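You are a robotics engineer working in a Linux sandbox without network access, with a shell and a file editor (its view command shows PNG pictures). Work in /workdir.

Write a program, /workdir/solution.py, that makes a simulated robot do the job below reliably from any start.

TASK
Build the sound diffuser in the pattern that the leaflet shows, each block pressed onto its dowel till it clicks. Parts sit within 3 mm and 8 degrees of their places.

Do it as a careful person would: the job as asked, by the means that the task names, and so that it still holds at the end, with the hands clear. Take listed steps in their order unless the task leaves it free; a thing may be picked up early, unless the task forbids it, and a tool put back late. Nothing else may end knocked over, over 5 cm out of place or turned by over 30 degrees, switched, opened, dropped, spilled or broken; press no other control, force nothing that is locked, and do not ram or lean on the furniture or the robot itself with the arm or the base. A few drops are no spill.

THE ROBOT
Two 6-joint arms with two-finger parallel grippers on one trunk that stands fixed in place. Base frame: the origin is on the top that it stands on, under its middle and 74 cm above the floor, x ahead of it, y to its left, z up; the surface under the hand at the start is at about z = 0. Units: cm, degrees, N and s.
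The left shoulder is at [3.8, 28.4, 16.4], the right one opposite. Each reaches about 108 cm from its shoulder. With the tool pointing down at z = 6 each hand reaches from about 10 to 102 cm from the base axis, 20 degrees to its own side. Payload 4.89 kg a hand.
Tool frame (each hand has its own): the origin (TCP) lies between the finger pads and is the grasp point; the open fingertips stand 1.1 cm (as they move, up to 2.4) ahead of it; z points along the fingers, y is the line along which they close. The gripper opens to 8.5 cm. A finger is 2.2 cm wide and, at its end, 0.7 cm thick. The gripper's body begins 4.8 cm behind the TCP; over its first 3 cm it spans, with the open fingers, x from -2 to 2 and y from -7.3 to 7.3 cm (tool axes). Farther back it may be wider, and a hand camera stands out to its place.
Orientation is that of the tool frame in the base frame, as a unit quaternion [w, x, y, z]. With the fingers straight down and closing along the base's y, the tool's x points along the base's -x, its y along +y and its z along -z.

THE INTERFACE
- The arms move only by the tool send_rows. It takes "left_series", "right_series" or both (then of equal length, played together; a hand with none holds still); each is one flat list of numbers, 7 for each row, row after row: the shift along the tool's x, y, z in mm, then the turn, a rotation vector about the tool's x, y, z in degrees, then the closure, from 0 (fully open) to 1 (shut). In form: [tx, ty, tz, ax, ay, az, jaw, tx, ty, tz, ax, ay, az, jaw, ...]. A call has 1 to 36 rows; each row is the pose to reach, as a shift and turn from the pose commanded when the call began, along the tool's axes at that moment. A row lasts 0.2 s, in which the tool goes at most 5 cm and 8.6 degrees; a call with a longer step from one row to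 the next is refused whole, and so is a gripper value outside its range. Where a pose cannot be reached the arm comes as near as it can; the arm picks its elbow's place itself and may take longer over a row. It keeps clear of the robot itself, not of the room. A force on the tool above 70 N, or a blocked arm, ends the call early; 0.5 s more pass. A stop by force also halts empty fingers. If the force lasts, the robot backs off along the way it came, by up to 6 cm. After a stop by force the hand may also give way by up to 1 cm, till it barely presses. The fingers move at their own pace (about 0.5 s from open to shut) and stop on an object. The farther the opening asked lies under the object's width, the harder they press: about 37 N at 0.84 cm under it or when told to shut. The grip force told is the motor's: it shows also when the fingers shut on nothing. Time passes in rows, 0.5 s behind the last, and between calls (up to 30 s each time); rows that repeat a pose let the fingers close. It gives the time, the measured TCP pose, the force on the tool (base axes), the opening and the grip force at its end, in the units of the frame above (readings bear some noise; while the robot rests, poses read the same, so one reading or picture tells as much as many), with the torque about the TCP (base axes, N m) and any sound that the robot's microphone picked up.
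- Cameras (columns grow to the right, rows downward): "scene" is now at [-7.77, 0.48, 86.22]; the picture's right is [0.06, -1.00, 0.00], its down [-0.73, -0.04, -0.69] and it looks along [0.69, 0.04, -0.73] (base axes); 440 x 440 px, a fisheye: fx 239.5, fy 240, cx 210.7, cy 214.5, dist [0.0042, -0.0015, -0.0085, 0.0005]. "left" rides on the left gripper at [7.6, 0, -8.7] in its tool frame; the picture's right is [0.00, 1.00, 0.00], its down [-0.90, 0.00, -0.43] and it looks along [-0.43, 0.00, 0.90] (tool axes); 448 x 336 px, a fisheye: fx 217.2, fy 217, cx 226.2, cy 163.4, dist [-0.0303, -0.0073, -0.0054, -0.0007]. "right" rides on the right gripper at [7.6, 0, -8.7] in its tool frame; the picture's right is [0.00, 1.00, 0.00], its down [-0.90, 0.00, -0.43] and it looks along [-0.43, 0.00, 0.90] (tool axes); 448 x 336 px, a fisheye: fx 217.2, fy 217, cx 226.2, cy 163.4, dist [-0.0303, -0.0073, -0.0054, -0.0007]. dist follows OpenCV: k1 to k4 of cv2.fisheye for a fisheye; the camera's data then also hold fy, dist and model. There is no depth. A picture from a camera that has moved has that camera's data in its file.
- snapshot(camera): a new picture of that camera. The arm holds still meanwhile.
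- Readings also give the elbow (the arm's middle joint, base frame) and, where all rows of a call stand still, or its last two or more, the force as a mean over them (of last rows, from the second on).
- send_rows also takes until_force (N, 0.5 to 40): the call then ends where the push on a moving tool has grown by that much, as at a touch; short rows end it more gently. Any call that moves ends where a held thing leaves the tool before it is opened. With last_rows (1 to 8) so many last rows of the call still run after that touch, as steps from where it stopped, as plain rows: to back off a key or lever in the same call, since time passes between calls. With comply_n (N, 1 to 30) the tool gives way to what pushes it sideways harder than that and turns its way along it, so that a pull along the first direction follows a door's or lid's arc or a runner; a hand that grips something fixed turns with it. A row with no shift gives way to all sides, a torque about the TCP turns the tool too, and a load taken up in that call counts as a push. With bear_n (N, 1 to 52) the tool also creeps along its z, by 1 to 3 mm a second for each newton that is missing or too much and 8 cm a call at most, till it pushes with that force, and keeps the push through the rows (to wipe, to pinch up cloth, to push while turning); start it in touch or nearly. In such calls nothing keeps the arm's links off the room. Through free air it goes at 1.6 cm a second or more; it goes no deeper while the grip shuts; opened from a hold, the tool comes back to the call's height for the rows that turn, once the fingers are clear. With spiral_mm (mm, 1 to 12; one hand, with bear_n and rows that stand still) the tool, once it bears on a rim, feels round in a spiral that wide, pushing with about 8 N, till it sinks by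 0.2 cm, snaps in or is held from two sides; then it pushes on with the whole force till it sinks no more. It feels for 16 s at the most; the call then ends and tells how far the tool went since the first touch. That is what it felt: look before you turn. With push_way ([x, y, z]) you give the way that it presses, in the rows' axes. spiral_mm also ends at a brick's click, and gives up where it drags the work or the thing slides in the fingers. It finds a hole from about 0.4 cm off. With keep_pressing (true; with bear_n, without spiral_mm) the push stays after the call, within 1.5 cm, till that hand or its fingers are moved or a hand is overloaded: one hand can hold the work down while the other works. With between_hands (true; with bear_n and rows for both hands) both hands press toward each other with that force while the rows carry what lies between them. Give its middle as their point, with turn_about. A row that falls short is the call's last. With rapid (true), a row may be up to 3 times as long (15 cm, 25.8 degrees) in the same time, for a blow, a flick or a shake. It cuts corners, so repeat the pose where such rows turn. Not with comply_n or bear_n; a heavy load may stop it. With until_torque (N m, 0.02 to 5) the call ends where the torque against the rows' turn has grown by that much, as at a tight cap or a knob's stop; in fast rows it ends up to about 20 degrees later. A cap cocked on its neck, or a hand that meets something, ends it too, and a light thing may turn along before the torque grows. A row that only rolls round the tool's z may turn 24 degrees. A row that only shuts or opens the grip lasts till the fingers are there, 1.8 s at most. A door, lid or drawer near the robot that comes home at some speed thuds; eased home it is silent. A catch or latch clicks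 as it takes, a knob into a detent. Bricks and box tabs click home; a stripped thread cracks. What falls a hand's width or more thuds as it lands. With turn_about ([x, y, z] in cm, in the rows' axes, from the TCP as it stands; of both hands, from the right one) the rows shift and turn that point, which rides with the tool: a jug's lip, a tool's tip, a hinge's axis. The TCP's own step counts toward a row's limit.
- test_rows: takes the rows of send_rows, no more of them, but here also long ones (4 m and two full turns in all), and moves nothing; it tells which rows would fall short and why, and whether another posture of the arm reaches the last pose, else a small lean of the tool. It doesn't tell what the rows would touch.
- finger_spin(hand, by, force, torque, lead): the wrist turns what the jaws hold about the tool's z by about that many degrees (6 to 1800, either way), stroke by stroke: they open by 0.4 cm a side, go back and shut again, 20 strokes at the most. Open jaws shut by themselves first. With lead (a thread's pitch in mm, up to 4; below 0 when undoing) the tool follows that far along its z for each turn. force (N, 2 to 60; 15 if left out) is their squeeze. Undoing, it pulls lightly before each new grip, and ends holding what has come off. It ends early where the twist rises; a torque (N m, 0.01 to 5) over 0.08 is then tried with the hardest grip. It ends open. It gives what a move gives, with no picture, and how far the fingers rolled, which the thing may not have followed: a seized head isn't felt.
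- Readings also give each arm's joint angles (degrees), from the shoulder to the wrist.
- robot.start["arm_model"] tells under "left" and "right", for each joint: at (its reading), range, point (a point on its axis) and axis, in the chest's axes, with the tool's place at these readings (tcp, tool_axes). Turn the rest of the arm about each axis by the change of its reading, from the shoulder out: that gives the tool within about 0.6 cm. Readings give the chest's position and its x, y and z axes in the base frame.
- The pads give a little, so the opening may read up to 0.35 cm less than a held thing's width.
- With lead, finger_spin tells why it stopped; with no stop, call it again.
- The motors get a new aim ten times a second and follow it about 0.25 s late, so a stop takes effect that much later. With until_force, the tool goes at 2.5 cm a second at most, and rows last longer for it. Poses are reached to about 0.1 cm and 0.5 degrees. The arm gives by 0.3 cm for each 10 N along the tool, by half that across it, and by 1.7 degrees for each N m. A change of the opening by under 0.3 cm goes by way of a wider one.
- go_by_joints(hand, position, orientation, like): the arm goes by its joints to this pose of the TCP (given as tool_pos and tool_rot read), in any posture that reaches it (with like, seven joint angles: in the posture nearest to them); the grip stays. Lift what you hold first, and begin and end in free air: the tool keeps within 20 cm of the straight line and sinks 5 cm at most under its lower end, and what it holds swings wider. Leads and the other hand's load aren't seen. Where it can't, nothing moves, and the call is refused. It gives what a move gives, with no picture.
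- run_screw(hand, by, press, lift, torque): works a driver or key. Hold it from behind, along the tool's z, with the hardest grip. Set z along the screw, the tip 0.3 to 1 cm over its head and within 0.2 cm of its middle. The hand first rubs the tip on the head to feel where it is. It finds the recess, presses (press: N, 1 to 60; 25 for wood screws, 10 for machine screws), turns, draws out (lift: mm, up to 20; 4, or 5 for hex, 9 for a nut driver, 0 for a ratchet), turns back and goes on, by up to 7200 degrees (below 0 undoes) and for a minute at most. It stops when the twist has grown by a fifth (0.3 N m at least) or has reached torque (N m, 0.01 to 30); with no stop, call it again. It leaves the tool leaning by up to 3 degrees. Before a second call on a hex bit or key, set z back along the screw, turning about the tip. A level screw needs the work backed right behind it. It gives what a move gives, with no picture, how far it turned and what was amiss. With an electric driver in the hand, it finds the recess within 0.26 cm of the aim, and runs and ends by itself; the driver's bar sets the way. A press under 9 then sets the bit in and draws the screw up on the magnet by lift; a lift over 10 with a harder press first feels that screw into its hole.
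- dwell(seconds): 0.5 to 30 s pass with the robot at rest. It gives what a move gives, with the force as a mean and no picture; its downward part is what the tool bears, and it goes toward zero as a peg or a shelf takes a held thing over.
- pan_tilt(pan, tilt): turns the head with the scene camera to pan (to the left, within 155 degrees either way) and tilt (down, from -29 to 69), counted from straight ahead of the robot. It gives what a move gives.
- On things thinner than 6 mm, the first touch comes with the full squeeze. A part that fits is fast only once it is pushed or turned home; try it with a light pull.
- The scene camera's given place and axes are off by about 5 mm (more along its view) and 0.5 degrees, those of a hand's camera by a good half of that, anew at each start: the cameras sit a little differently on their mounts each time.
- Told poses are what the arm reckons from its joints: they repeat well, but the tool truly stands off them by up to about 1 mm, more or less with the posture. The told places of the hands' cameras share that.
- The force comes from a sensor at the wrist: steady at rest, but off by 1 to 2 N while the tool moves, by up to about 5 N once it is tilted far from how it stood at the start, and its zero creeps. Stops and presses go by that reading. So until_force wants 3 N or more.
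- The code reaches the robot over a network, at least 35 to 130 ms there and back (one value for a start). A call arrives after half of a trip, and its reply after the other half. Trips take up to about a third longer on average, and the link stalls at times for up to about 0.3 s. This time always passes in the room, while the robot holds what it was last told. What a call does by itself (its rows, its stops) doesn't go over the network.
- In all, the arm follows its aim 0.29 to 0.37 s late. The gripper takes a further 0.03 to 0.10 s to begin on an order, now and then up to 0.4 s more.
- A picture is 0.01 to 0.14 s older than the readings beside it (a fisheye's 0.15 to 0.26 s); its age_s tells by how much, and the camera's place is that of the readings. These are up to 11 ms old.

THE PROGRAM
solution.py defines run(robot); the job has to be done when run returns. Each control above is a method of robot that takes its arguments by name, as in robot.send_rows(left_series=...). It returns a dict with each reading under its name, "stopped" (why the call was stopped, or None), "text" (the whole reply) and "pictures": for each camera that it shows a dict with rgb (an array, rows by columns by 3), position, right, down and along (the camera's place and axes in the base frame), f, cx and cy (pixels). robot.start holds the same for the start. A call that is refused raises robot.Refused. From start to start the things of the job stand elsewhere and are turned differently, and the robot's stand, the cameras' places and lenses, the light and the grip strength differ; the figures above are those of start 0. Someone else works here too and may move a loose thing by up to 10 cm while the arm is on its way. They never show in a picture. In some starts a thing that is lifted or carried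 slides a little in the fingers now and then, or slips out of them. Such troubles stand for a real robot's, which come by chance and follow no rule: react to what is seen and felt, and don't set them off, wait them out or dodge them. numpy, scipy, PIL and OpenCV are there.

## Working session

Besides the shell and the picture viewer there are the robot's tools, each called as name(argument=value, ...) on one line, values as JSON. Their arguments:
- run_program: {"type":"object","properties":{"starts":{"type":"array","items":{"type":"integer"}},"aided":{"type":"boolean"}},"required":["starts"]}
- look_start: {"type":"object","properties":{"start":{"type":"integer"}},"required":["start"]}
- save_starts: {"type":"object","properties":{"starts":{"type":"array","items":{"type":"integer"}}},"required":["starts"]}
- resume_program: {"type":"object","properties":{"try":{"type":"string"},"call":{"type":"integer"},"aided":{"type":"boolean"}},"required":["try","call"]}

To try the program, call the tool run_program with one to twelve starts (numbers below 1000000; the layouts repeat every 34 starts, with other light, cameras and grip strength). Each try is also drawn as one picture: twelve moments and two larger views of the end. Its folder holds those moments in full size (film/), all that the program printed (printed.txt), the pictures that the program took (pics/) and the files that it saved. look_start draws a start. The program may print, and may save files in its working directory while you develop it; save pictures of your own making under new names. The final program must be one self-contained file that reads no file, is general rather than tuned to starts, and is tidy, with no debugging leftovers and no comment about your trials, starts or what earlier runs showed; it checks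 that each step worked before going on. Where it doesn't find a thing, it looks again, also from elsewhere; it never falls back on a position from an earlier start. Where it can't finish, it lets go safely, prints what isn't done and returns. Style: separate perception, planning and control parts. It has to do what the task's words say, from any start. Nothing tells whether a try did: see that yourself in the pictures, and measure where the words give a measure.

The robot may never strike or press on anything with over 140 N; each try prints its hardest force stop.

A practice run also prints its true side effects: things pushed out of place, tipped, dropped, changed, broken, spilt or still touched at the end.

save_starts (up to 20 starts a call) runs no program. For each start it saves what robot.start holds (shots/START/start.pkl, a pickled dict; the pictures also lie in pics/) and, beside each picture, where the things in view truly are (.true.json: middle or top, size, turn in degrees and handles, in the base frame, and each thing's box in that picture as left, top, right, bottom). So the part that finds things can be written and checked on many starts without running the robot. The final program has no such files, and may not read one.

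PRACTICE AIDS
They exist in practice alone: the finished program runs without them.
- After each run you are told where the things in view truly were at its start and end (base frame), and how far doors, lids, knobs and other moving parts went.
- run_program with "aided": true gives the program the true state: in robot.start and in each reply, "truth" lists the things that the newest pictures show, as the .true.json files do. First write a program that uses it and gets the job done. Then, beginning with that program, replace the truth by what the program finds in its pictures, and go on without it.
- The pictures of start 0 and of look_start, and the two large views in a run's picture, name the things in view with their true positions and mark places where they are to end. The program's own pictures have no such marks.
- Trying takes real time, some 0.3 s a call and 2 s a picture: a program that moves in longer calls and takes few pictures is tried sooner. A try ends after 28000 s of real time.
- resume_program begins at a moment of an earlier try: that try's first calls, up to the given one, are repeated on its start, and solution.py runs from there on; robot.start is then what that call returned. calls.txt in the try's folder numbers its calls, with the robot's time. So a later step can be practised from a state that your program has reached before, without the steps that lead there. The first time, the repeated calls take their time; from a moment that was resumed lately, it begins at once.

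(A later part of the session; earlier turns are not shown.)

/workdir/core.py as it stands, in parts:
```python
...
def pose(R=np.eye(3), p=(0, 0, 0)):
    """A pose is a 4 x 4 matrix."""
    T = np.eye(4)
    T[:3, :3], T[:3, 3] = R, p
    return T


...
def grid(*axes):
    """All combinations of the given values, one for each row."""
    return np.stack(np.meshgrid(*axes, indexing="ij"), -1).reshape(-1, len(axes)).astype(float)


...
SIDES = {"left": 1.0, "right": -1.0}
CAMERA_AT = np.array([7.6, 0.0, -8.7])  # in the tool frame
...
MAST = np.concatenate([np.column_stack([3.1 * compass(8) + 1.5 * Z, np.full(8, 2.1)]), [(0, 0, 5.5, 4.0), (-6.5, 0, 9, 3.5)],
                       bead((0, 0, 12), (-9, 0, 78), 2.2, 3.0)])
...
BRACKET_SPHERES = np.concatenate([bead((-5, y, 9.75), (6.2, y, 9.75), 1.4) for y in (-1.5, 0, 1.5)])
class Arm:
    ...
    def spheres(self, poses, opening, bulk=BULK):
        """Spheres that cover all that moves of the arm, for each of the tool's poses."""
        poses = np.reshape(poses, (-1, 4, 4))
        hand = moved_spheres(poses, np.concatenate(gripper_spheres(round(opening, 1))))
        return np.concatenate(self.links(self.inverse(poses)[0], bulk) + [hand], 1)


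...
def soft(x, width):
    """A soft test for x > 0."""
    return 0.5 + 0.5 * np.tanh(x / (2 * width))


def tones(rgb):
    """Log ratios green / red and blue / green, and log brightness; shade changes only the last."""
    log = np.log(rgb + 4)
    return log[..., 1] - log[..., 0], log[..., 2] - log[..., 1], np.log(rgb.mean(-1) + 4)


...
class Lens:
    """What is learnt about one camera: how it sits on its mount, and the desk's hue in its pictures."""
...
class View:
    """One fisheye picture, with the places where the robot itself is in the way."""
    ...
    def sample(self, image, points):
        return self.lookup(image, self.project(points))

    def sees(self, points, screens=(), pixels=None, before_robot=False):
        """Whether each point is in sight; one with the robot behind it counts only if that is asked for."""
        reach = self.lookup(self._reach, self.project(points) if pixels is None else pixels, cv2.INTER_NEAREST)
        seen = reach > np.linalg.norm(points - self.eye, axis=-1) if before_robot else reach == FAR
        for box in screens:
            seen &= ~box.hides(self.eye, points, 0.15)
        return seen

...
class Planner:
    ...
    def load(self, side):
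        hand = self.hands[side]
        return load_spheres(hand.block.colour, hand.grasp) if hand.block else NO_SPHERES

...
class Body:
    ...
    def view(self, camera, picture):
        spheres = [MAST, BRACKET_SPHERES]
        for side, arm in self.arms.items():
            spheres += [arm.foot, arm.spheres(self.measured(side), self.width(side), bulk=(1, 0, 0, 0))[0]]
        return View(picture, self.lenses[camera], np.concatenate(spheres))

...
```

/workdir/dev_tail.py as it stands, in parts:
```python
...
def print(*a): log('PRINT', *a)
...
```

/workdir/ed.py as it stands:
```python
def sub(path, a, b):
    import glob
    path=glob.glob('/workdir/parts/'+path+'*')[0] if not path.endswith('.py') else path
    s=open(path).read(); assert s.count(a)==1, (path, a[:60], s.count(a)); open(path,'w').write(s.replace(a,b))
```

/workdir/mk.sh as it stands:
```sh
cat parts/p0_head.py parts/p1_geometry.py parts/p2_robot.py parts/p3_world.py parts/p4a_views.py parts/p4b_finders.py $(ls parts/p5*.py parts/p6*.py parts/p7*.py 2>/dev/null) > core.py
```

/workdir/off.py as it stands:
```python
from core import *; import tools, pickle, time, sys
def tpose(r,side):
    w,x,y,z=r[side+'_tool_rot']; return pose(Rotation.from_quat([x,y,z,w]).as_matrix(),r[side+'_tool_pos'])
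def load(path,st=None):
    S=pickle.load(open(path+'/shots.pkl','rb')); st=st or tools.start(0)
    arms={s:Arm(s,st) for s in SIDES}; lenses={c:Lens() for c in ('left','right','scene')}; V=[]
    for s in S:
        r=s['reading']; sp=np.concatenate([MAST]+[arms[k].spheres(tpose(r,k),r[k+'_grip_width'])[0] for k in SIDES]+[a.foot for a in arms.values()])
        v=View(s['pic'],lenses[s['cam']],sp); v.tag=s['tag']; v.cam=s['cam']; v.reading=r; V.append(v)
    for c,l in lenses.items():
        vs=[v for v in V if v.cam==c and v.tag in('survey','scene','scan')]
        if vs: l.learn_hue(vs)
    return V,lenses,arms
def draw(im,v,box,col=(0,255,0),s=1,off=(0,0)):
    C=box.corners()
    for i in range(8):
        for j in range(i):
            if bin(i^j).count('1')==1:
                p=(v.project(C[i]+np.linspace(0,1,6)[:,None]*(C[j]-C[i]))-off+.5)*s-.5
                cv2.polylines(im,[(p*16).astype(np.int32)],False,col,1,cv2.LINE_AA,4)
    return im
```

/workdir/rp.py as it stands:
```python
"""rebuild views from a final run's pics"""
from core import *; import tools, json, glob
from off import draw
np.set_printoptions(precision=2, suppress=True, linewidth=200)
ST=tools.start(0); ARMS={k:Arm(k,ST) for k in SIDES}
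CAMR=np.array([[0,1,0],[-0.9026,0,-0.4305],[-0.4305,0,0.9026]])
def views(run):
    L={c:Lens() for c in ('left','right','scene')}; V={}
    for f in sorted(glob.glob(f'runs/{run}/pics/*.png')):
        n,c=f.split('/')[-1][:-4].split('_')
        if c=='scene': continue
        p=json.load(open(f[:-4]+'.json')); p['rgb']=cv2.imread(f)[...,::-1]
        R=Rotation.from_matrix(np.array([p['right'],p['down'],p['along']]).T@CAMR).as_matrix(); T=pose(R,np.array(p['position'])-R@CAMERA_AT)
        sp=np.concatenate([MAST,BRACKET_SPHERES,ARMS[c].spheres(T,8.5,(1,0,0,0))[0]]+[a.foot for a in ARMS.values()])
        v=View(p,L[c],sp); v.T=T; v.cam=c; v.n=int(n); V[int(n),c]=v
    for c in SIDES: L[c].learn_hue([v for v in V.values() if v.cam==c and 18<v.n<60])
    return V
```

View /workdir/v/l681.png

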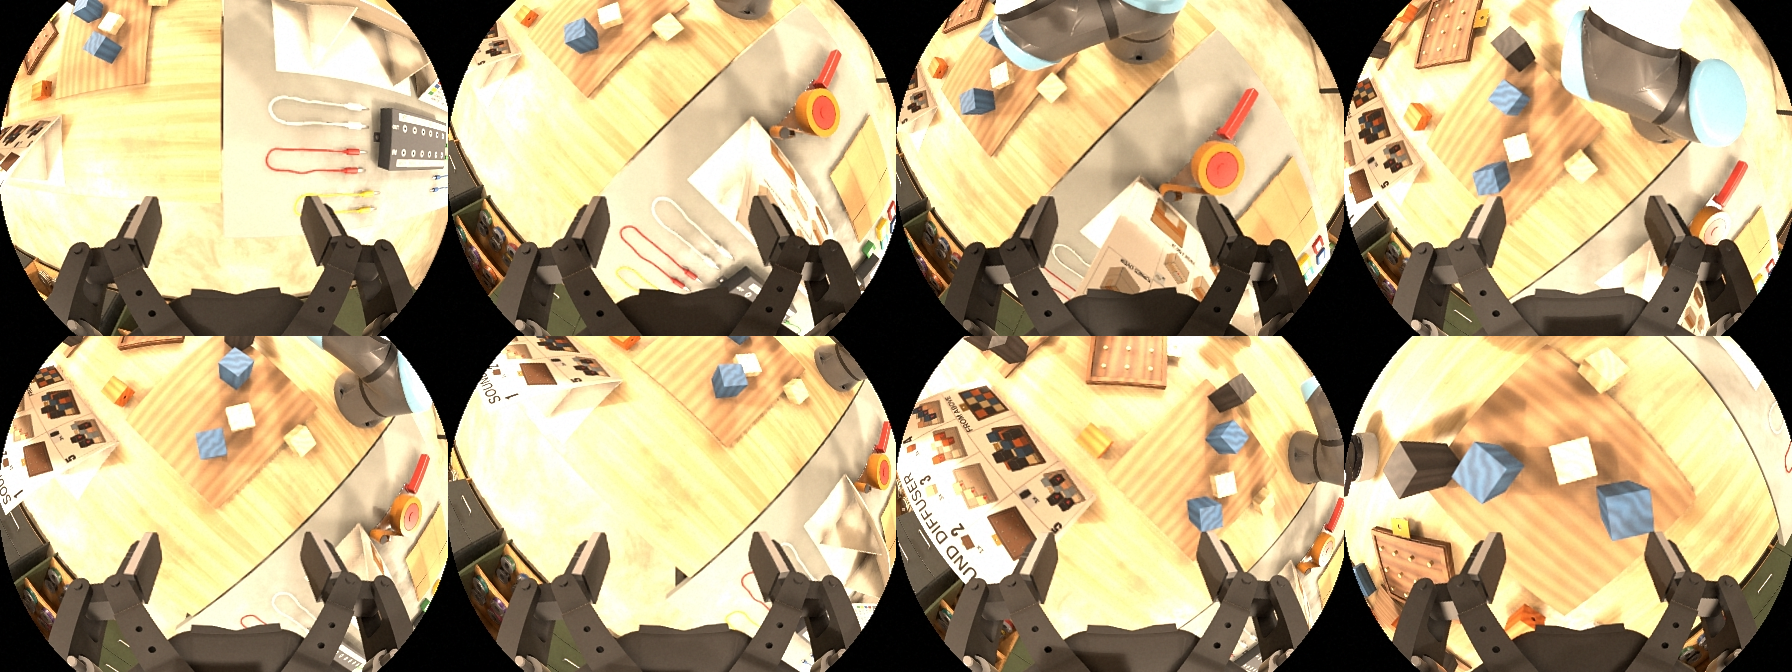

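```bash
cd /workdir; cat > t68.py <<'E'
import os; os.environ['OMP_NUM_THREADS']='1'; os.environ['OPENBLAS_NUM_THREADS']='1'
from rp import *
import pickle, multiprocessing as mp
def sweep(name, count=16):
    k = sorted(glob.glob(f'runs/{name}/pics/*_scene.png'))
    if len(k) < 2: return []
    k = int(k[1].split('/')[-1][:3]); L={c:Lens() for c in SIDES}; out=[]
    for f in sorted(glob.glob(f'runs/{name}/pics/*.png')):
        n,c=f.split('/')[-1][:-4].split('_')
        if c=='scene' or int(n)<=k: continue
        p=json.load(open(f[:-4]+'.json')); p['rgb']=cv2.imread(f)[...,::-1]
        R=Rotation.from_matrix(np.array([p['right'],p['down'],p['along']]).T@CAMR).as_matrix(); T=pose(R,np.array(p['position'])-R@CAMERA_AT)
        sp=np.concatenate([MAST,BRACKET_SPHERES,ARMS[c].spheres(T,8.5,(1,0,0,0))[0]]+[a.foot for a in ARMS.values()])
        v=View(p,L[c],sp); v.T=T; v.cam=c; v.n=int(n); out.append(v)
        if len(out)==count: break
    return out
spots = grid(np.arange(8, 70, 1.5), np.arange(-50, 50, 1.5), [0])
def job(name):
    vs = sweep(name); out=[]
    for c in SIDES:
        g=[v for v in vs if v.cam==c]
        if len(g)<5: continue
        out.append((name,c,np.concatenate([view.sample(view.smooth, spots)[view.sees(spots)] for view in g]).astype(np.float16)))
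    return out
if __name__=='__main__':
    names=[d.split('/')[1] for d in sorted(glob.glob('runs/02[1-9]*')+glob.glob('runs/0[34]*'))]
    with mp.Pool(2) as P: res=sum(P.map(job,names),[])
    pickle.dump(res,open('t68.pkl','wb'))
    print(len(res))
E
timeout 570 python3 t68.py
cat > t69.py <<'E'
from core import *; import pickle
np.set_printoptions(precision=3, suppress=True, linewidth=200)
res=pickle.load(open('t68.pkl','rb'))
def hue(rgb):
    u,v,_=tones(rgb); wood=(np.abs(u-np.median(u))<0.2)&(np.abs(v-np.median(v))<0.2)
    d=wood&(np.abs(u-np.percentile(u[wood],68))<0.03); return np.median(u[d]),np.median(v[d])
rows=[]
for n,c,rgb in res:
    rgb=rgb.astype(np.float32); ok=rgb.max(1)<248
    rows.append((1-ok.mean(),*hue(rgb),*hue(rgb[ok])))
A=np.array(rows); print('pct',np.percentile(A,[0,1,10,50,90,99,100],axis=0))
for i in np.argsort(-A[:,0])[:16]: print(res[i][:2],A[i])
E
python3 t69.py
```

```text
469
pct [[ 0.    -0.433 -0.484 -0.434 -0.488]
 [ 0.    -0.316 -0.439 -0.317 -0.439]
 [ 0.    -0.234 -0.39  -0.235 -0.39 ]
 [ 0.    -0.19  -0.342 -0.191 -0.342]
 [ 0.022 -0.151 -0.288 -0.151 -0.288]
 [ 0.132 -0.09  -0.25  -0.094 -0.25 ]
 [ 0.76  -0.001 -0.23  -0.079 -0.23 ]]
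('049_start681', 'left') [ 0.76  -0.001 -0.34  -0.219 -0.296]
('039_start609', 'right') [ 0.191 -0.135 -0.281 -0.147 -0.298]
('045_start35', 'left') [ 0.179 -0.179 -0.325 -0.188 -0.338]
('046_start35', 'left') [ 0.178 -0.179 -0.325 -0.188 -0.338]
('049_start674', 'left') [ 0.141 -0.18  -0.343 -0.187 -0.352]
('033_start138', 'right') [ 0.127 -0.19  -0.382 -0.194 -0.388]
('041_start25', 'right') [ 0.11  -0.187 -0.289 -0.196 -0.302]
('040_start25', 'right') [ 0.11  -0.188 -0.29  -0.196 -0.303]
('046_start35', 'right') [ 0.097 -0.16  -0.324 -0.167 -0.335]
('045_start35', 'right') [ 0.097 -0.16  -0.324 -0.166 -0.335]
('033_start139', 'right') [ 0.091 -0.161 -0.309 -0.164 -0.317]
('038_start178', 'left') [ 0.077 -0.169 -0.3   -0.172 -0.306]
('034_start149', 'left') [ 0.069 -0.246 -0.368 -0.249 -0.373]
('022_start45', 'right') [ 0.065 -0.147 -0.309 -0.148 -0.312]
('045_start140', 'right') [ 0.064 -0.203 -0.373 -0.207 -0.378]
('047_start646', 'right') [ 0.06  -0.192 -0.309 -0.193 -0.312]
```

```bash
cd /workdir; cat > t71.py <<'E'
from t70 import *
import t70, re, warnings; warnings.simplefilter('ignore')
def learn_always(self, views):
    learn_B(self, views); self.glaring = True
t70.VAR['E'] = (learn_always, OLD_REL, bright_D); t70.VAR['D'] = (learn_always, rel_C, bright_D)
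if __name__ == '__main__':
    names = ('049_start687', '048_start651', '048_start657', '047_start637', '048_start656', '048_start649')
    jobs = [(n, v, t) for t, vs in ((25, 'ABDE'), (45, 'ABDE'), (70, 'DE')) for v in vs for n in names]
    with mp.Pool(2) as P: res = P.map(job, jobs, 1)
    for i in range(0, len(jobs), len(names)):
        rs = res[i:i + len(names)]
        print(jobs[i][1:], 'boards', sum(float(re.search(r'board (\S+)', r)[1]) < 2 for r in rs), 'sup', np.nanmean([float(re.search(r'sup (\S+)', r)[1]) for r in rs]).round(2),
              'miss', [m[0] for r in rs for m in eval(r.split('miss ')[1].split(' ghosts')[0])], 'ghosts', [(g[0], g[3]) for r in rs for g in eval(r.split('ghosts ')[1])])
E
timeout 575 python3 t71.py
```

```text
('A', 25) boards 6 sup 0.75 miss ['cream'] ghosts []
('B', 25) boards 6 sup 0.74 miss ['cream'] ghosts [('cream', 0.31)]
('D', 25) boards 6 sup 0.75 miss ['cream'] ghosts []
('E', 25) boards 6 sup 0.74 miss ['cream'] ghosts []
('A', 45) boards 6 sup 0.75 miss ['cream', 'orange', 'cream', 'orange', 'cream'] ghosts [('black', 0.31)]
('B', 45) boards 5 sup 0.73 miss ['cream', 'orange', 'cream', 'orange', 'cream'] ghosts [('cream', 0.31)]
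('D', 45) boards 4 sup 0.72 miss ['cream', 'orange', 'orange', 'cream'] ghosts []
('E', 45) boards 5 sup 0.74 miss ['cream', 'orange', 'orange', 'cream'] ghosts []
('D', 70) boards 0 sup 0.63 miss ['cream', 'cream', 'orange', 'blue', 'orange'] ghosts [('cream', 0.5)]
('E', 70) boards 0 sup 0.62 miss ['cream', 'cream', 'orange', 'orange'] ghosts [('cream', 0.31)]
```

```bash
cd /workdir; cp -r parts parts_049; python3 - <<'E'
from ed import sub
sub('p4a', '''UNLIKE_ROBOT = ("cream", "orange")
''', '''UNLIKE_ROBOT = ("cream", "orange")
CLIPPED = 248  # a channel that is brighter may be cut off
''')
sub('p4a', '''        self.hue = (-0.19, -0.34)
''', '''        self.hue = (-0.19, -0.34)
        self.overexposed = False  # whether red and green are cut off on much of the desk
''')
sub('p4a', '''        u, v, _ = tones(np.concatenate([view.sample(view.smooth, spots)[view.sees(spots)] for view in views]))
''', '''        rgb = np.concatenate([view.sample(view.smooth, spots)[view.sees(spots)] for view in views])
        peak = rgb.max(1)
        self.overexposed = (peak > CLIPPED).mean() > 0.3
        u, v, _ = tones(rgb[peak <= max(CLIPPED, np.percentile(peak, 5))] if self.overexposed else rgb)
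''')
sub('p4a', '''        green = self.rgb[..., 1]
        around = cv2.medianBlur(green.astype(np.uint8), int(window) | 1)
        return np.log(cv2.GaussianBlur(green, (0, 0), blur) + 10) - np.log(around + np.float32(10))
''', '''        channel = self.rgb[..., 2 if self.lens.overexposed else 1]
        around = cv2.medianBlur(channel.astype(np.uint8), int(window) | 1)
        return np.log(cv2.GaussianBlur(channel, (0, 0), blur) + 10) - np.log(around + np.float32(10))
''')
sub('p4a', 'soft(self.smooth[..., 0] - 248, 2)', 'soft(self.smooth[..., 0] - CLIPPED, 2)')
E
sh mk.sh; diff core.py solution.py; cat > t72.py <<'E'
from t70 import *
import warnings; warnings.simplefilter('ignore')
if __name__ == '__main__':
    jobs = [('049_start681', 'A', 0), ('046_start35', 'A', 0)] + [(n, 'A', 70) for n in ('049_start687', '048_start651', '048_start657', '047_start637')]
    with mp.Pool(2) as P:
        for r in P.imap(job, jobs): print(r, flush=True)
E
timeout 500 python3 t72.py
```

```text
460d459
< CLIPPED = 248  # a channel that is brighter may be cut off
469d467
<         self.overexposed = False  # whether red and green are cut off on much of the desk
475,478c473
<         rgb = np.concatenate([view.sample(view.smooth, spots)[view.sees(spots)] for view in views])
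<         peak = rgb.max(1)
<         self.overexposed = (peak > CLIPPED).mean() > 0.3
<         u, v, _ = tones(rgb[peak <= max(CLIPPED, np.percentile(peak, 5))] if self.overexposed else rgb)
---
>         u, v, _ = tones(np.concatenate([view.sample(view.smooth, spots)[view.sees(spots)] for view in views]))
565,567c560,562
<         channel = self.rgb[..., 2 if self.lens.overexposed else 1]
<         around = cv2.medianBlur(channel.astype(np.uint8), int(window) | 1)
<         return np.log(cv2.GaussianBlur(channel, (0, 0), blur) + 10) - np.log(around + np.float32(10))
---
>         green = self.rgb[..., 1]
>         around = cv2.medianBlur(green.astype(np.uint8), int(window) | 1)
>         return np.log(cv2.GaussianBlur(green, (0, 0), blur) + 10) - np.log(around + np.float32(10))
578c573
<                 glare = soft(self.smooth[..., 0] - CLIPPED, 2) * soft(self.smooth[..., 1] - 228, 4)
---
>                 glare = soft(self.smooth[..., 0] - 248, 2) * soft(self.smooth[..., 1] - 228, 4)
start681 A 0 hue[-0.22 -0.3 ] desk -69.0 sheet True frame 0.77 lead 0.48 board 61.0 sup 0.69 miss [] ghosts [('cream', 76, -19, 0.22)]
start35 A 0 hue[-0.18 -0.33] desk -68.5 sheet True frame 0.47 lead 0.53 board 0.2 sup 0.78 miss [('blue', 12, -30)] ghosts []
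start687 A 70 hue[-0.23 -0.34] desk -63.5 sheet True frame 0.50 lead 0.59 board 61.1 sup 0.64 miss [] ghosts []
start651 A 70 hue[-0.19 -0.25] desk -64.0 sheet True frame 0.51 lead 0.65 board 61.2 sup 0.42 miss [('cream', 21, 18), ('cream', 38, 12), ('orange', 38, 37)] ghosts []
start657 A 70 hue[-0.24 -0.29] desk -53.0 sheet True frame 0.59 lead 0.60 board 64.6 sup 0.74 miss [] ghosts []
start637 A 70 hue[-0.18 -0.34] desk -63.5 sheet True frame 0.75 lead 0.80 board 64.0 sup 0.71 miss [] ghosts [('cream', 17, 34, 0.31)]
```

```bash
cd /workdir; cp core.py solution.py; python3 -m py_compile solution.py && echo ok; cat scan.py; df -h . | tail -1
```

```text
ok
import glob, cv2, numpy as np, re, sys
from core import tones
rows={}
for f in glob.glob('shots/*/pics/000_*.png')+glob.glob('runs/*/pics/000_*.png'):
    n=int(re.search(r'(?:shots/|start)(\d+)',f).group(1)); c=f.split('_')[-1][:-4]
    if (n,c) in rows: continue
    im=cv2.imread(f)[...,::-1].astype(np.float32); h,w=im.shape[:2]
    yy,xx=np.mgrid[:h,:w]; m=(np.hypot(yy-h/2,xx-w/2)<190)&(im.mean(-1)>60)
    u,v,l=tones(cv2.GaussianBlur(im,(0,0),1)); g=im[...,1]
    hp=g-cv2.GaussianBlur(g,(0,0),1.0); mp=cv2.GaussianBlur(g,(0,0),1.0)-cv2.GaussianBlur(g,(0,0),3)
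    rows[n,c]=(np.median(u[m]),np.median(v[m]),np.percentile(im.mean(-1)[np.hypot(yy-h/2,xx-w/2)<190],80),np.median(np.abs(hp[m])),np.percentile(np.abs(hp[m]),98)/np.percentile(np.abs(mp[m]),98),(im[m].max(-1)>250).mean())
tried={int(d.split('start')[1]) for d in glob.glob('runs/*start*')}
K=[k for k in rows if k[1]!='scene']; A=np.array([rows[k] for k in K]); print(len(K))
for j,name in enumerate(['u','v','bright','noise','sharp','sat']):
    o=np.argsort(A[:,j]); f=lambda i: f"{K[i][0]}{K[i][1][0]}{'' if K[i][0] in tried else '*'}:{A[i,j]:.2f}"
    print(name, f'med {np.median(A[:,j]):.2f} |', *map(f,o[:6]), '|', *map(f,o[-6:]))
/dev/vda        252G   13G   69G  15% /
```

save_starts(starts=[760,761,762,763,764,765,766,767,768,769,770,771,772,773,774,775,776,777,778,779])

```text
shots/760: start.pkl, pics/000_scene.true.json, pics/000_right.true.json, pics/000_left.true.json
shots/761: start.pkl, pics/000_scene.true.json, pics/000_right.true.json, pics/000_left.true.json
shots/762: start.pkl, pics/000_scene.true.json, pics/000_right.true.json, pics/000_left.true.json
shots/763: start.pkl, pics/000_scene.true.json, pics/000_right.true.json, pics/000_left.true.json
shots/764: start.pkl, pics/000_scene.true.json, pics/000_right.true.json, pics/000_left.true.json
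shots/765: start.pkl, pics/000_scene.true.json, pics/000_right.true.json, pics/000_left.true.json
shots/766: start.pkl, pics/000_scene.true.json, pics/000_right.true.json, pics/000_left.true.json
shots/767: start.pkl, pics/000_scene.true.json, pics/000_right.true.json, pics/000_left.true.json
shots/768: start.pkl, pics/000_scene.true.json, pics/000_right.true.json, pics/000_left.true.json
shots/769: start.pkl, pics/000_scene.true.json, pics/000_right.true.json, pics/000_left.true.json
shots/770: start.pkl, pics/000_scene.true.json, pics/000_right.true.json, pics/000_left.true.json
shots/771: start.pkl, pics/000_scene.true.json, pics/000_right.true.json, pics/000_left.true.json
shots/772: start.pkl, pics/000_scene.true.json, pics/000_right.true.json, pics/000_left.true.json
shots/773: start.pkl, pics/000_scene.true.json, pics/000_right.true.json, pics/000_left.true.json
shots/774: start.pkl, pics/000_scene.true.json, pics/000_right.true.json, pics/000_left.true.json
shots/775: start.pkl, pics/000_scene.true.json, pics/000_right.true.json, pics/000_left.true.json
shots/776: start.pkl, pics/000_scene.true.json, pics/000_right.true.json, pics/000_left.true.json
shots/777: start.pkl, pics/000_scene.true.json, pics/000_right.true.json, pics/000_left.true.json
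shots/778: start.pkl, pics/000_scene.true.json, pics/000_right.true.json, pics/000_left.true.json
shots/779: start.pkl, pics/000_scene.true.json, pics/000_right.true.json, pics/000_left.true.json
```

save_starts(starts=[780,781,782,783,784,785,786,787,788,789,790,791,792,793,794,795,796,797,798,799])

```text
shots/780: start.pkl, pics/000_scene.true.json, pics/000_right.true.json, pics/000_left.true.json
shots/781: start.pkl, pics/000_scene.true.json, pics/000_right.true.json, pics/000_left.true.json
shots/782: start.pkl, pics/000_scene.true.json, pics/000_right.true.json, pics/000_left.true.json
shots/783: start.pkl, pics/000_scene.true.json, pics/000_right.true.json, pics/000_left.true.json
shots/784: start.pkl, pics/000_scene.true.json, pics/000_right.true.json, pics/000_left.true.json
shots/785: start.pkl, pics/000_scene.true.json, pics/000_right.true.json, pics/000_left.true.json
shots/786: start.pkl, pics/000_scene.true.json, pics/000_right.true.json, pics/000_left.true.json
shots/787: start.pkl, pics/000_scene.true.json, pics/000_right.true.json, pics/000_left.true.json
shots/788: start.pkl, pics/000_scene.true.json, pics/000_right.true.json, pics/000_left.true.json
shots/789: start.pkl, pics/000_scene.true.json, pics/000_right.true.json, pics/000_left.true.json
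shots/790: start.pkl, pics/000_scene.true.json, pics/000_right.true.json, pics/000_left.true.json
shots/791: start.pkl, pics/000_scene.true.json, pics/000_right.true.json, pics/000_left.true.json
shots/792: start.pkl, pics/000_scene.true.json, pics/000_right.true.json, pics/000_left.true.json
shots/793: start.pkl, pics/000_scene.true.json, pics/000_right.true.json, pics/000_left.true.json
shots/794: start.pkl, pics/000_scene.true.json, pics/000_right.true.json, pics/000_left.true.json
shots/795: start.pkl, pics/000_scene.true.json, pics/000_right.true.json, pics/000_left.true.json
shots/796: start.pkl, pics/000_scene.true.json, pics/000_right.true.json, pics/000_left.true.json
shots/797: start.pkl, pics/000_scene.true.json, pics/000_right.true.json, pics/000_left.true.json
shots/798: start.pkl, pics/000_scene.true.json, pics/000_right.true.json, pics/000_left.true.json
shots/799: start.pkl, pics/000_scene.true.json, pics/000_right.true.json, pics/000_left.true.json
```

save_starts(starts=[800,801,802,803,804,805,806,807,808,809,810,811,812,813,814,815,816,817,818,819])

```text
shots/800: start.pkl, pics/000_scene.true.json, pics/000_right.true.json, pics/000_left.true.json
shots/801: start.pkl, pics/000_scene.true.json, pics/000_right.true.json, pics/000_left.true.json
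shots/802: start.pkl, pics/000_scene.true.json, pics/000_right.true.json, pics/000_left.true.json
shots/803: start.pkl, pics/000_scene.true.json, pics/000_right.true.json, pics/000_left.true.json
shots/804: start.pkl, pics/000_scene.true.json, pics/000_right.true.json, pics/000_left.true.json
shots/805: start.pkl, pics/000_scene.true.json, pics/000_right.true.json, pics/000_left.true.json
shots/806: start.pkl, pics/000_scene.true.json, pics/000_right.true.json, pics/000_left.true.json
shots/807: start.pkl, pics/000_scene.true.json, pics/000_right.true.json, pics/000_left.true.json
shots/808: start.pkl, pics/000_scene.true.json, pics/000_right.true.json, pics/000_left.true.json
shots/809: start.pkl, pics/000_scene.true.json, pics/000_right.true.json, pics/000_left.true.json
shots/810: start.pkl, pics/000_scene.true.json, pics/000_right.true.json, pics/000_left.true.json
shots/811: start.pkl, pics/000_scene.true.json, pics/000_right.true.json, pics/000_left.true.json
shots/812: start.pkl, pics/000_scene.true.json, pics/000_right.true.json, pics/000_left.true.json
shots/813: start.pkl, pics/000_scene.true.json, pics/000_right.true.json, pics/000_left.true.json
shots/814: start.pkl, pics/000_scene.true.json, pics/000_right.true.json, pics/000_left.true.json
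shots/815: start.pkl, pics/000_scene.true.json, pics/000_right.true.json, pics/000_left.true.json
shots/816: start.pkl, pics/000_scene.true.json, pics/000_right.true.json, pics/000_left.true.json
shots/817: start.pkl, pics/000_scene.true.json, pics/000_right.true.json, pics/000_left.true.json
shots/818: start.pkl, pics/000_scene.true.json, pics/000_right.true.json, pics/000_left.true.json
shots/819: start.pkl, pics/000_scene.true.json, pics/000_right.true.json, pics/000_left.true.json
```

save_starts(starts=[820,821,822,823,824,825,826,827,828,829,830,831,832,833,834,835,836,837,838,839])

```text
shots/820: start.pkl, pics/000_scene.true.json, pics/000_right.true.json, pics/000_left.true.json
shots/821: start.pkl, pics/000_scene.true.json, pics/000_right.true.json, pics/000_left.true.json
shots/822: start.pkl, pics/000_scene.true.json, pics/000_right.true.json, pics/000_left.true.json
shots/823: start.pkl, pics/000_scene.true.json, pics/000_right.true.json, pics/000_left.true.json
shots/824: start.pkl, pics/000_scene.true.json, pics/000_right.true.json, pics/000_left.true.json
shots/825: start.pkl, pics/000_scene.true.json, pics/000_right.true.json, pics/000_left.true.json
shots/826: start.pkl, pics/000_scene.true.json, pics/000_right.true.json, pics/000_left.true.json
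shots/827: start.pkl, pics/000_scene.true.json, pics/000_right.true.json, pics/000_left.true.json
shots/828: start.pkl, pics/000_scene.true.json, pics/000_right.true.json, pics/000_left.true.json
shots/829: start.pkl, pics/000_scene.true.json, pics/000_right.true.json, pics/000_left.true.json
shots/830: start.pkl, pics/000_scene.true.json, pics/000_right.true.json, pics/000_left.true.json
shots/831: start.pkl, pics/000_scene.true.json, pics/000_right.true.json, pics/000_left.true.json
shots/832: start.pkl, pics/000_scene.true.json, pics/000_right.true.json, pics/000_left.true.json
shots/833: start.pkl, pics/000_scene.true.json, pics/000_right.true.json, pics/000_left.true.json
shots/834: start.pkl, pics/000_scene.true.json, pics/000_right.true.json, pics/000_left.true.json
shots/835: start.pkl, pics/000_scene.true.json, pics/000_right.true.json, pics/000_left.true.json
shots/836: start.pkl, pics/000_scene.true.json, pics/000_right.true.json, pics/000_left.true.json
shots/837: start.pkl, pics/000_scene.true.json, pics/000_right.true.json, pics/000_left.true.json
shots/838: start.pkl, pics/000_scene.true.json, pics/000_right.true.json, pics/000_left.true.json
shots/839: start.pkl, pics/000_scene.true.json, pics/000_right.true.json, pics/000_left.true.json
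```

save_starts(starts=[840,841,842,843,844,845,846,847,848,849,850,851,852,853,854,855,856,857,858,859])

```text
shots/840: start.pkl, pics/000_scene.true.json, pics/000_right.true.json, pics/000_left.true.json
shots/841: start.pkl, pics/000_scene.true.json, pics/000_right.true.json, pics/000_left.true.json
shots/842: start.pkl, pics/000_scene.true.json, pics/000_right.true.json, pics/000_left.true.json
shots/843: start.pkl, pics/000_scene.true.json, pics/000_right.true.json, pics/000_left.true.json
shots/844: start.pkl, pics/000_scene.true.json, pics/000_right.true.json, pics/000_left.true.json
shots/845: start.pkl, pics/000_scene.true.json, pics/000_right.true.json, pics/000_left.true.json
shots/846: start.pkl, pics/000_scene.true.json, pics/000_right.true.json, pics/000_left.true.json
shots/847: start.pkl, pics/000_scene.true.json, pics/000_right.true.json, pics/000_left.true.json
shots/848: start.pkl, pics/000_scene.true.json, pics/000_right.true.json, pics/000_left.true.json
shots/849: start.pkl, pics/000_scene.true.json, pics/000_right.true.json, pics/000_left.true.json
shots/850: start.pkl, pics/000_scene.true.json, pics/000_right.true.json, pics/000_left.true.json
shots/851: start.pkl, pics/000_scene.true.json, pics/000_right.true.json, pics/000_left.true.json
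shots/852: start.pkl, pics/000_scene.true.json, pics/000_right.true.json, pics/000_left.true.json
shots/853: start.pkl, pics/000_scene.true.json, pics/000_right.true.json, pics/000_left.true.json
shots/854: start.pkl, pics/000_scene.true.json, pics/000_right.true.json, pics/000_left.true.json
shots/855: start.pkl, pics/000_scene.true.json, pics/000_right.true.json, pics/000_left.true.json
shots/856: start.pkl, pics/000_scene.true.json, pics/000_right.true.json, pics/000_left.true.json
shots/857: start.pkl, pics/000_scene.true.json, pics/000_right.true.json, pics/000_left.true.json
shots/858: start.pkl, pics/000_scene.true.json, pics/000_right.true.json, pics/000_left.true.json
shots/859: start.pkl, pics/000_scene.true.json, pics/000_right.true.json, pics/000_left.true.json
```

save_starts(starts=[860,861,862,863,864,865,866,867,868,869,870,871,872,873,874,875,876,877,878,879])

```text
shots/860: start.pkl, pics/000_scene.true.json, pics/000_right.true.json, pics/000_left.true.json
shots/861: start.pkl, pics/000_scene.true.json, pics/000_right.true.json, pics/000_left.true.json
shots/862: start.pkl, pics/000_scene.true.json, pics/000_right.true.json, pics/000_left.true.json
shots/863: start.pkl, pics/000_scene.true.json, pics/000_right.true.json, pics/000_left.true.json
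shots/864: start.pkl, pics/000_scene.true.json, pics/000_right.true.json, pics/000_left.true.json
shots/865: start.pkl, pics/000_scene.true.json, pics/000_right.true.json, pics/000_left.true.json
shots/866: start.pkl, pics/000_scene.true.json, pics/000_right.true.json, pics/000_left.true.json
shots/867: start.pkl, pics/000_scene.true.json, pics/000_right.true.json, pics/000_left.true.json
shots/868: start.pkl, pics/000_scene.true.json, pics/000_right.true.json, pics/000_left.true.json
shots/869: start.pkl, pics/000_scene.true.json, pics/000_right.true.json, pics/000_left.true.json
shots/870: start.pkl, pics/000_scene.true.json, pics/000_right.true.json, pics/000_left.true.json
shots/871: start.pkl, pics/000_scene.true.json, pics/000_right.true.json, pics/000_left.true.json
shots/872: start.pkl, pics/000_scene.true.json, pics/000_right.true.json, pics/000_left.true.json
shots/873: start.pkl, pics/000_scene.true.json, pics/000_right.true.json, pics/000_left.true.json
shots/874: start.pkl, pics/000_scene.true.json, pics/000_right.true.json, pics/000_left.true.json
shots/875: start.pkl, pics/000_scene.true.json, pics/000_right.true.json, pics/000_left.true.json
shots/876: start.pkl, pics/000_scene.true.json, pics/000_right.true.json, pics/000_left.true.json
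shots/877: start.pkl, pics/000_scene.true.json, pics/000_right.true.json, pics/000_left.true.json
shots/878: start.pkl, pics/000_scene.true.json, pics/000_right.true.json, pics/000_left.true.json
shots/879: start.pkl, pics/000_scene.true.json, pics/000_right.true.json, pics/000_left.true.json
```

```bash
cd /workdir; python3 scan.py
```

```text
866
u med -0.18 | 613r:-0.40 750r:-0.37 432l:-0.33 726l:-0.31 126r:-0.29 846r*:-0.29 | 733r:-0.06 709r*:-0.06 296l:-0.06 60l:-0.05 70l:-0.05 774l*:-0.05
v med -0.30 | 750r:-0.46 846r*:-0.44 432l:-0.42 854l*:-0.42 705r:-0.42 848l*:-0.41 | 70l:-0.13 876l*:-0.12 60l:-0.12 842l*:-0.12 330l:-0.09 774l*:-0.08
bright med 139.67 | 167r:83.00 70r:83.00 836r*:85.33 724l:89.67 3r:89.67 156r:90.33 | 35r:213.67 813r*:214.33 140r:220.33 810r*:225.33 681l:232.67 743l:236.00
noise med 1.21 | 657r:0.61 733r:0.68 140r:0.70 79r*:0.71 705l:0.71 364r*:0.71 | 821l*:1.92 100l:1.93 610l:1.98 870l*:2.00 845l*:2.05 165l:2.05
sharp med 0.58 | 100r:0.35 70r:0.35 652l:0.36 786r*:0.36 872r*:0.36 105r:0.36 | 194l*:0.85 743l:0.86 879l*:0.87 821r*:0.87 738l*:0.89 58l:0.96
sat med 0.00 | 608r:0.00 641l:0.00 641r:0.00 90l:0.00 632r:0.00 618l:0.00 | 138r:0.26 813r*:0.26 140r:0.27 810r*:0.37 743l:0.39 681l:0.63
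```

```bash
cd /workdir && cmp core.py solution.py && wc -l solution.py && python -c "import ast;ast.parse(open('solution.py').read())"
```

```text
2479 solution.py
```

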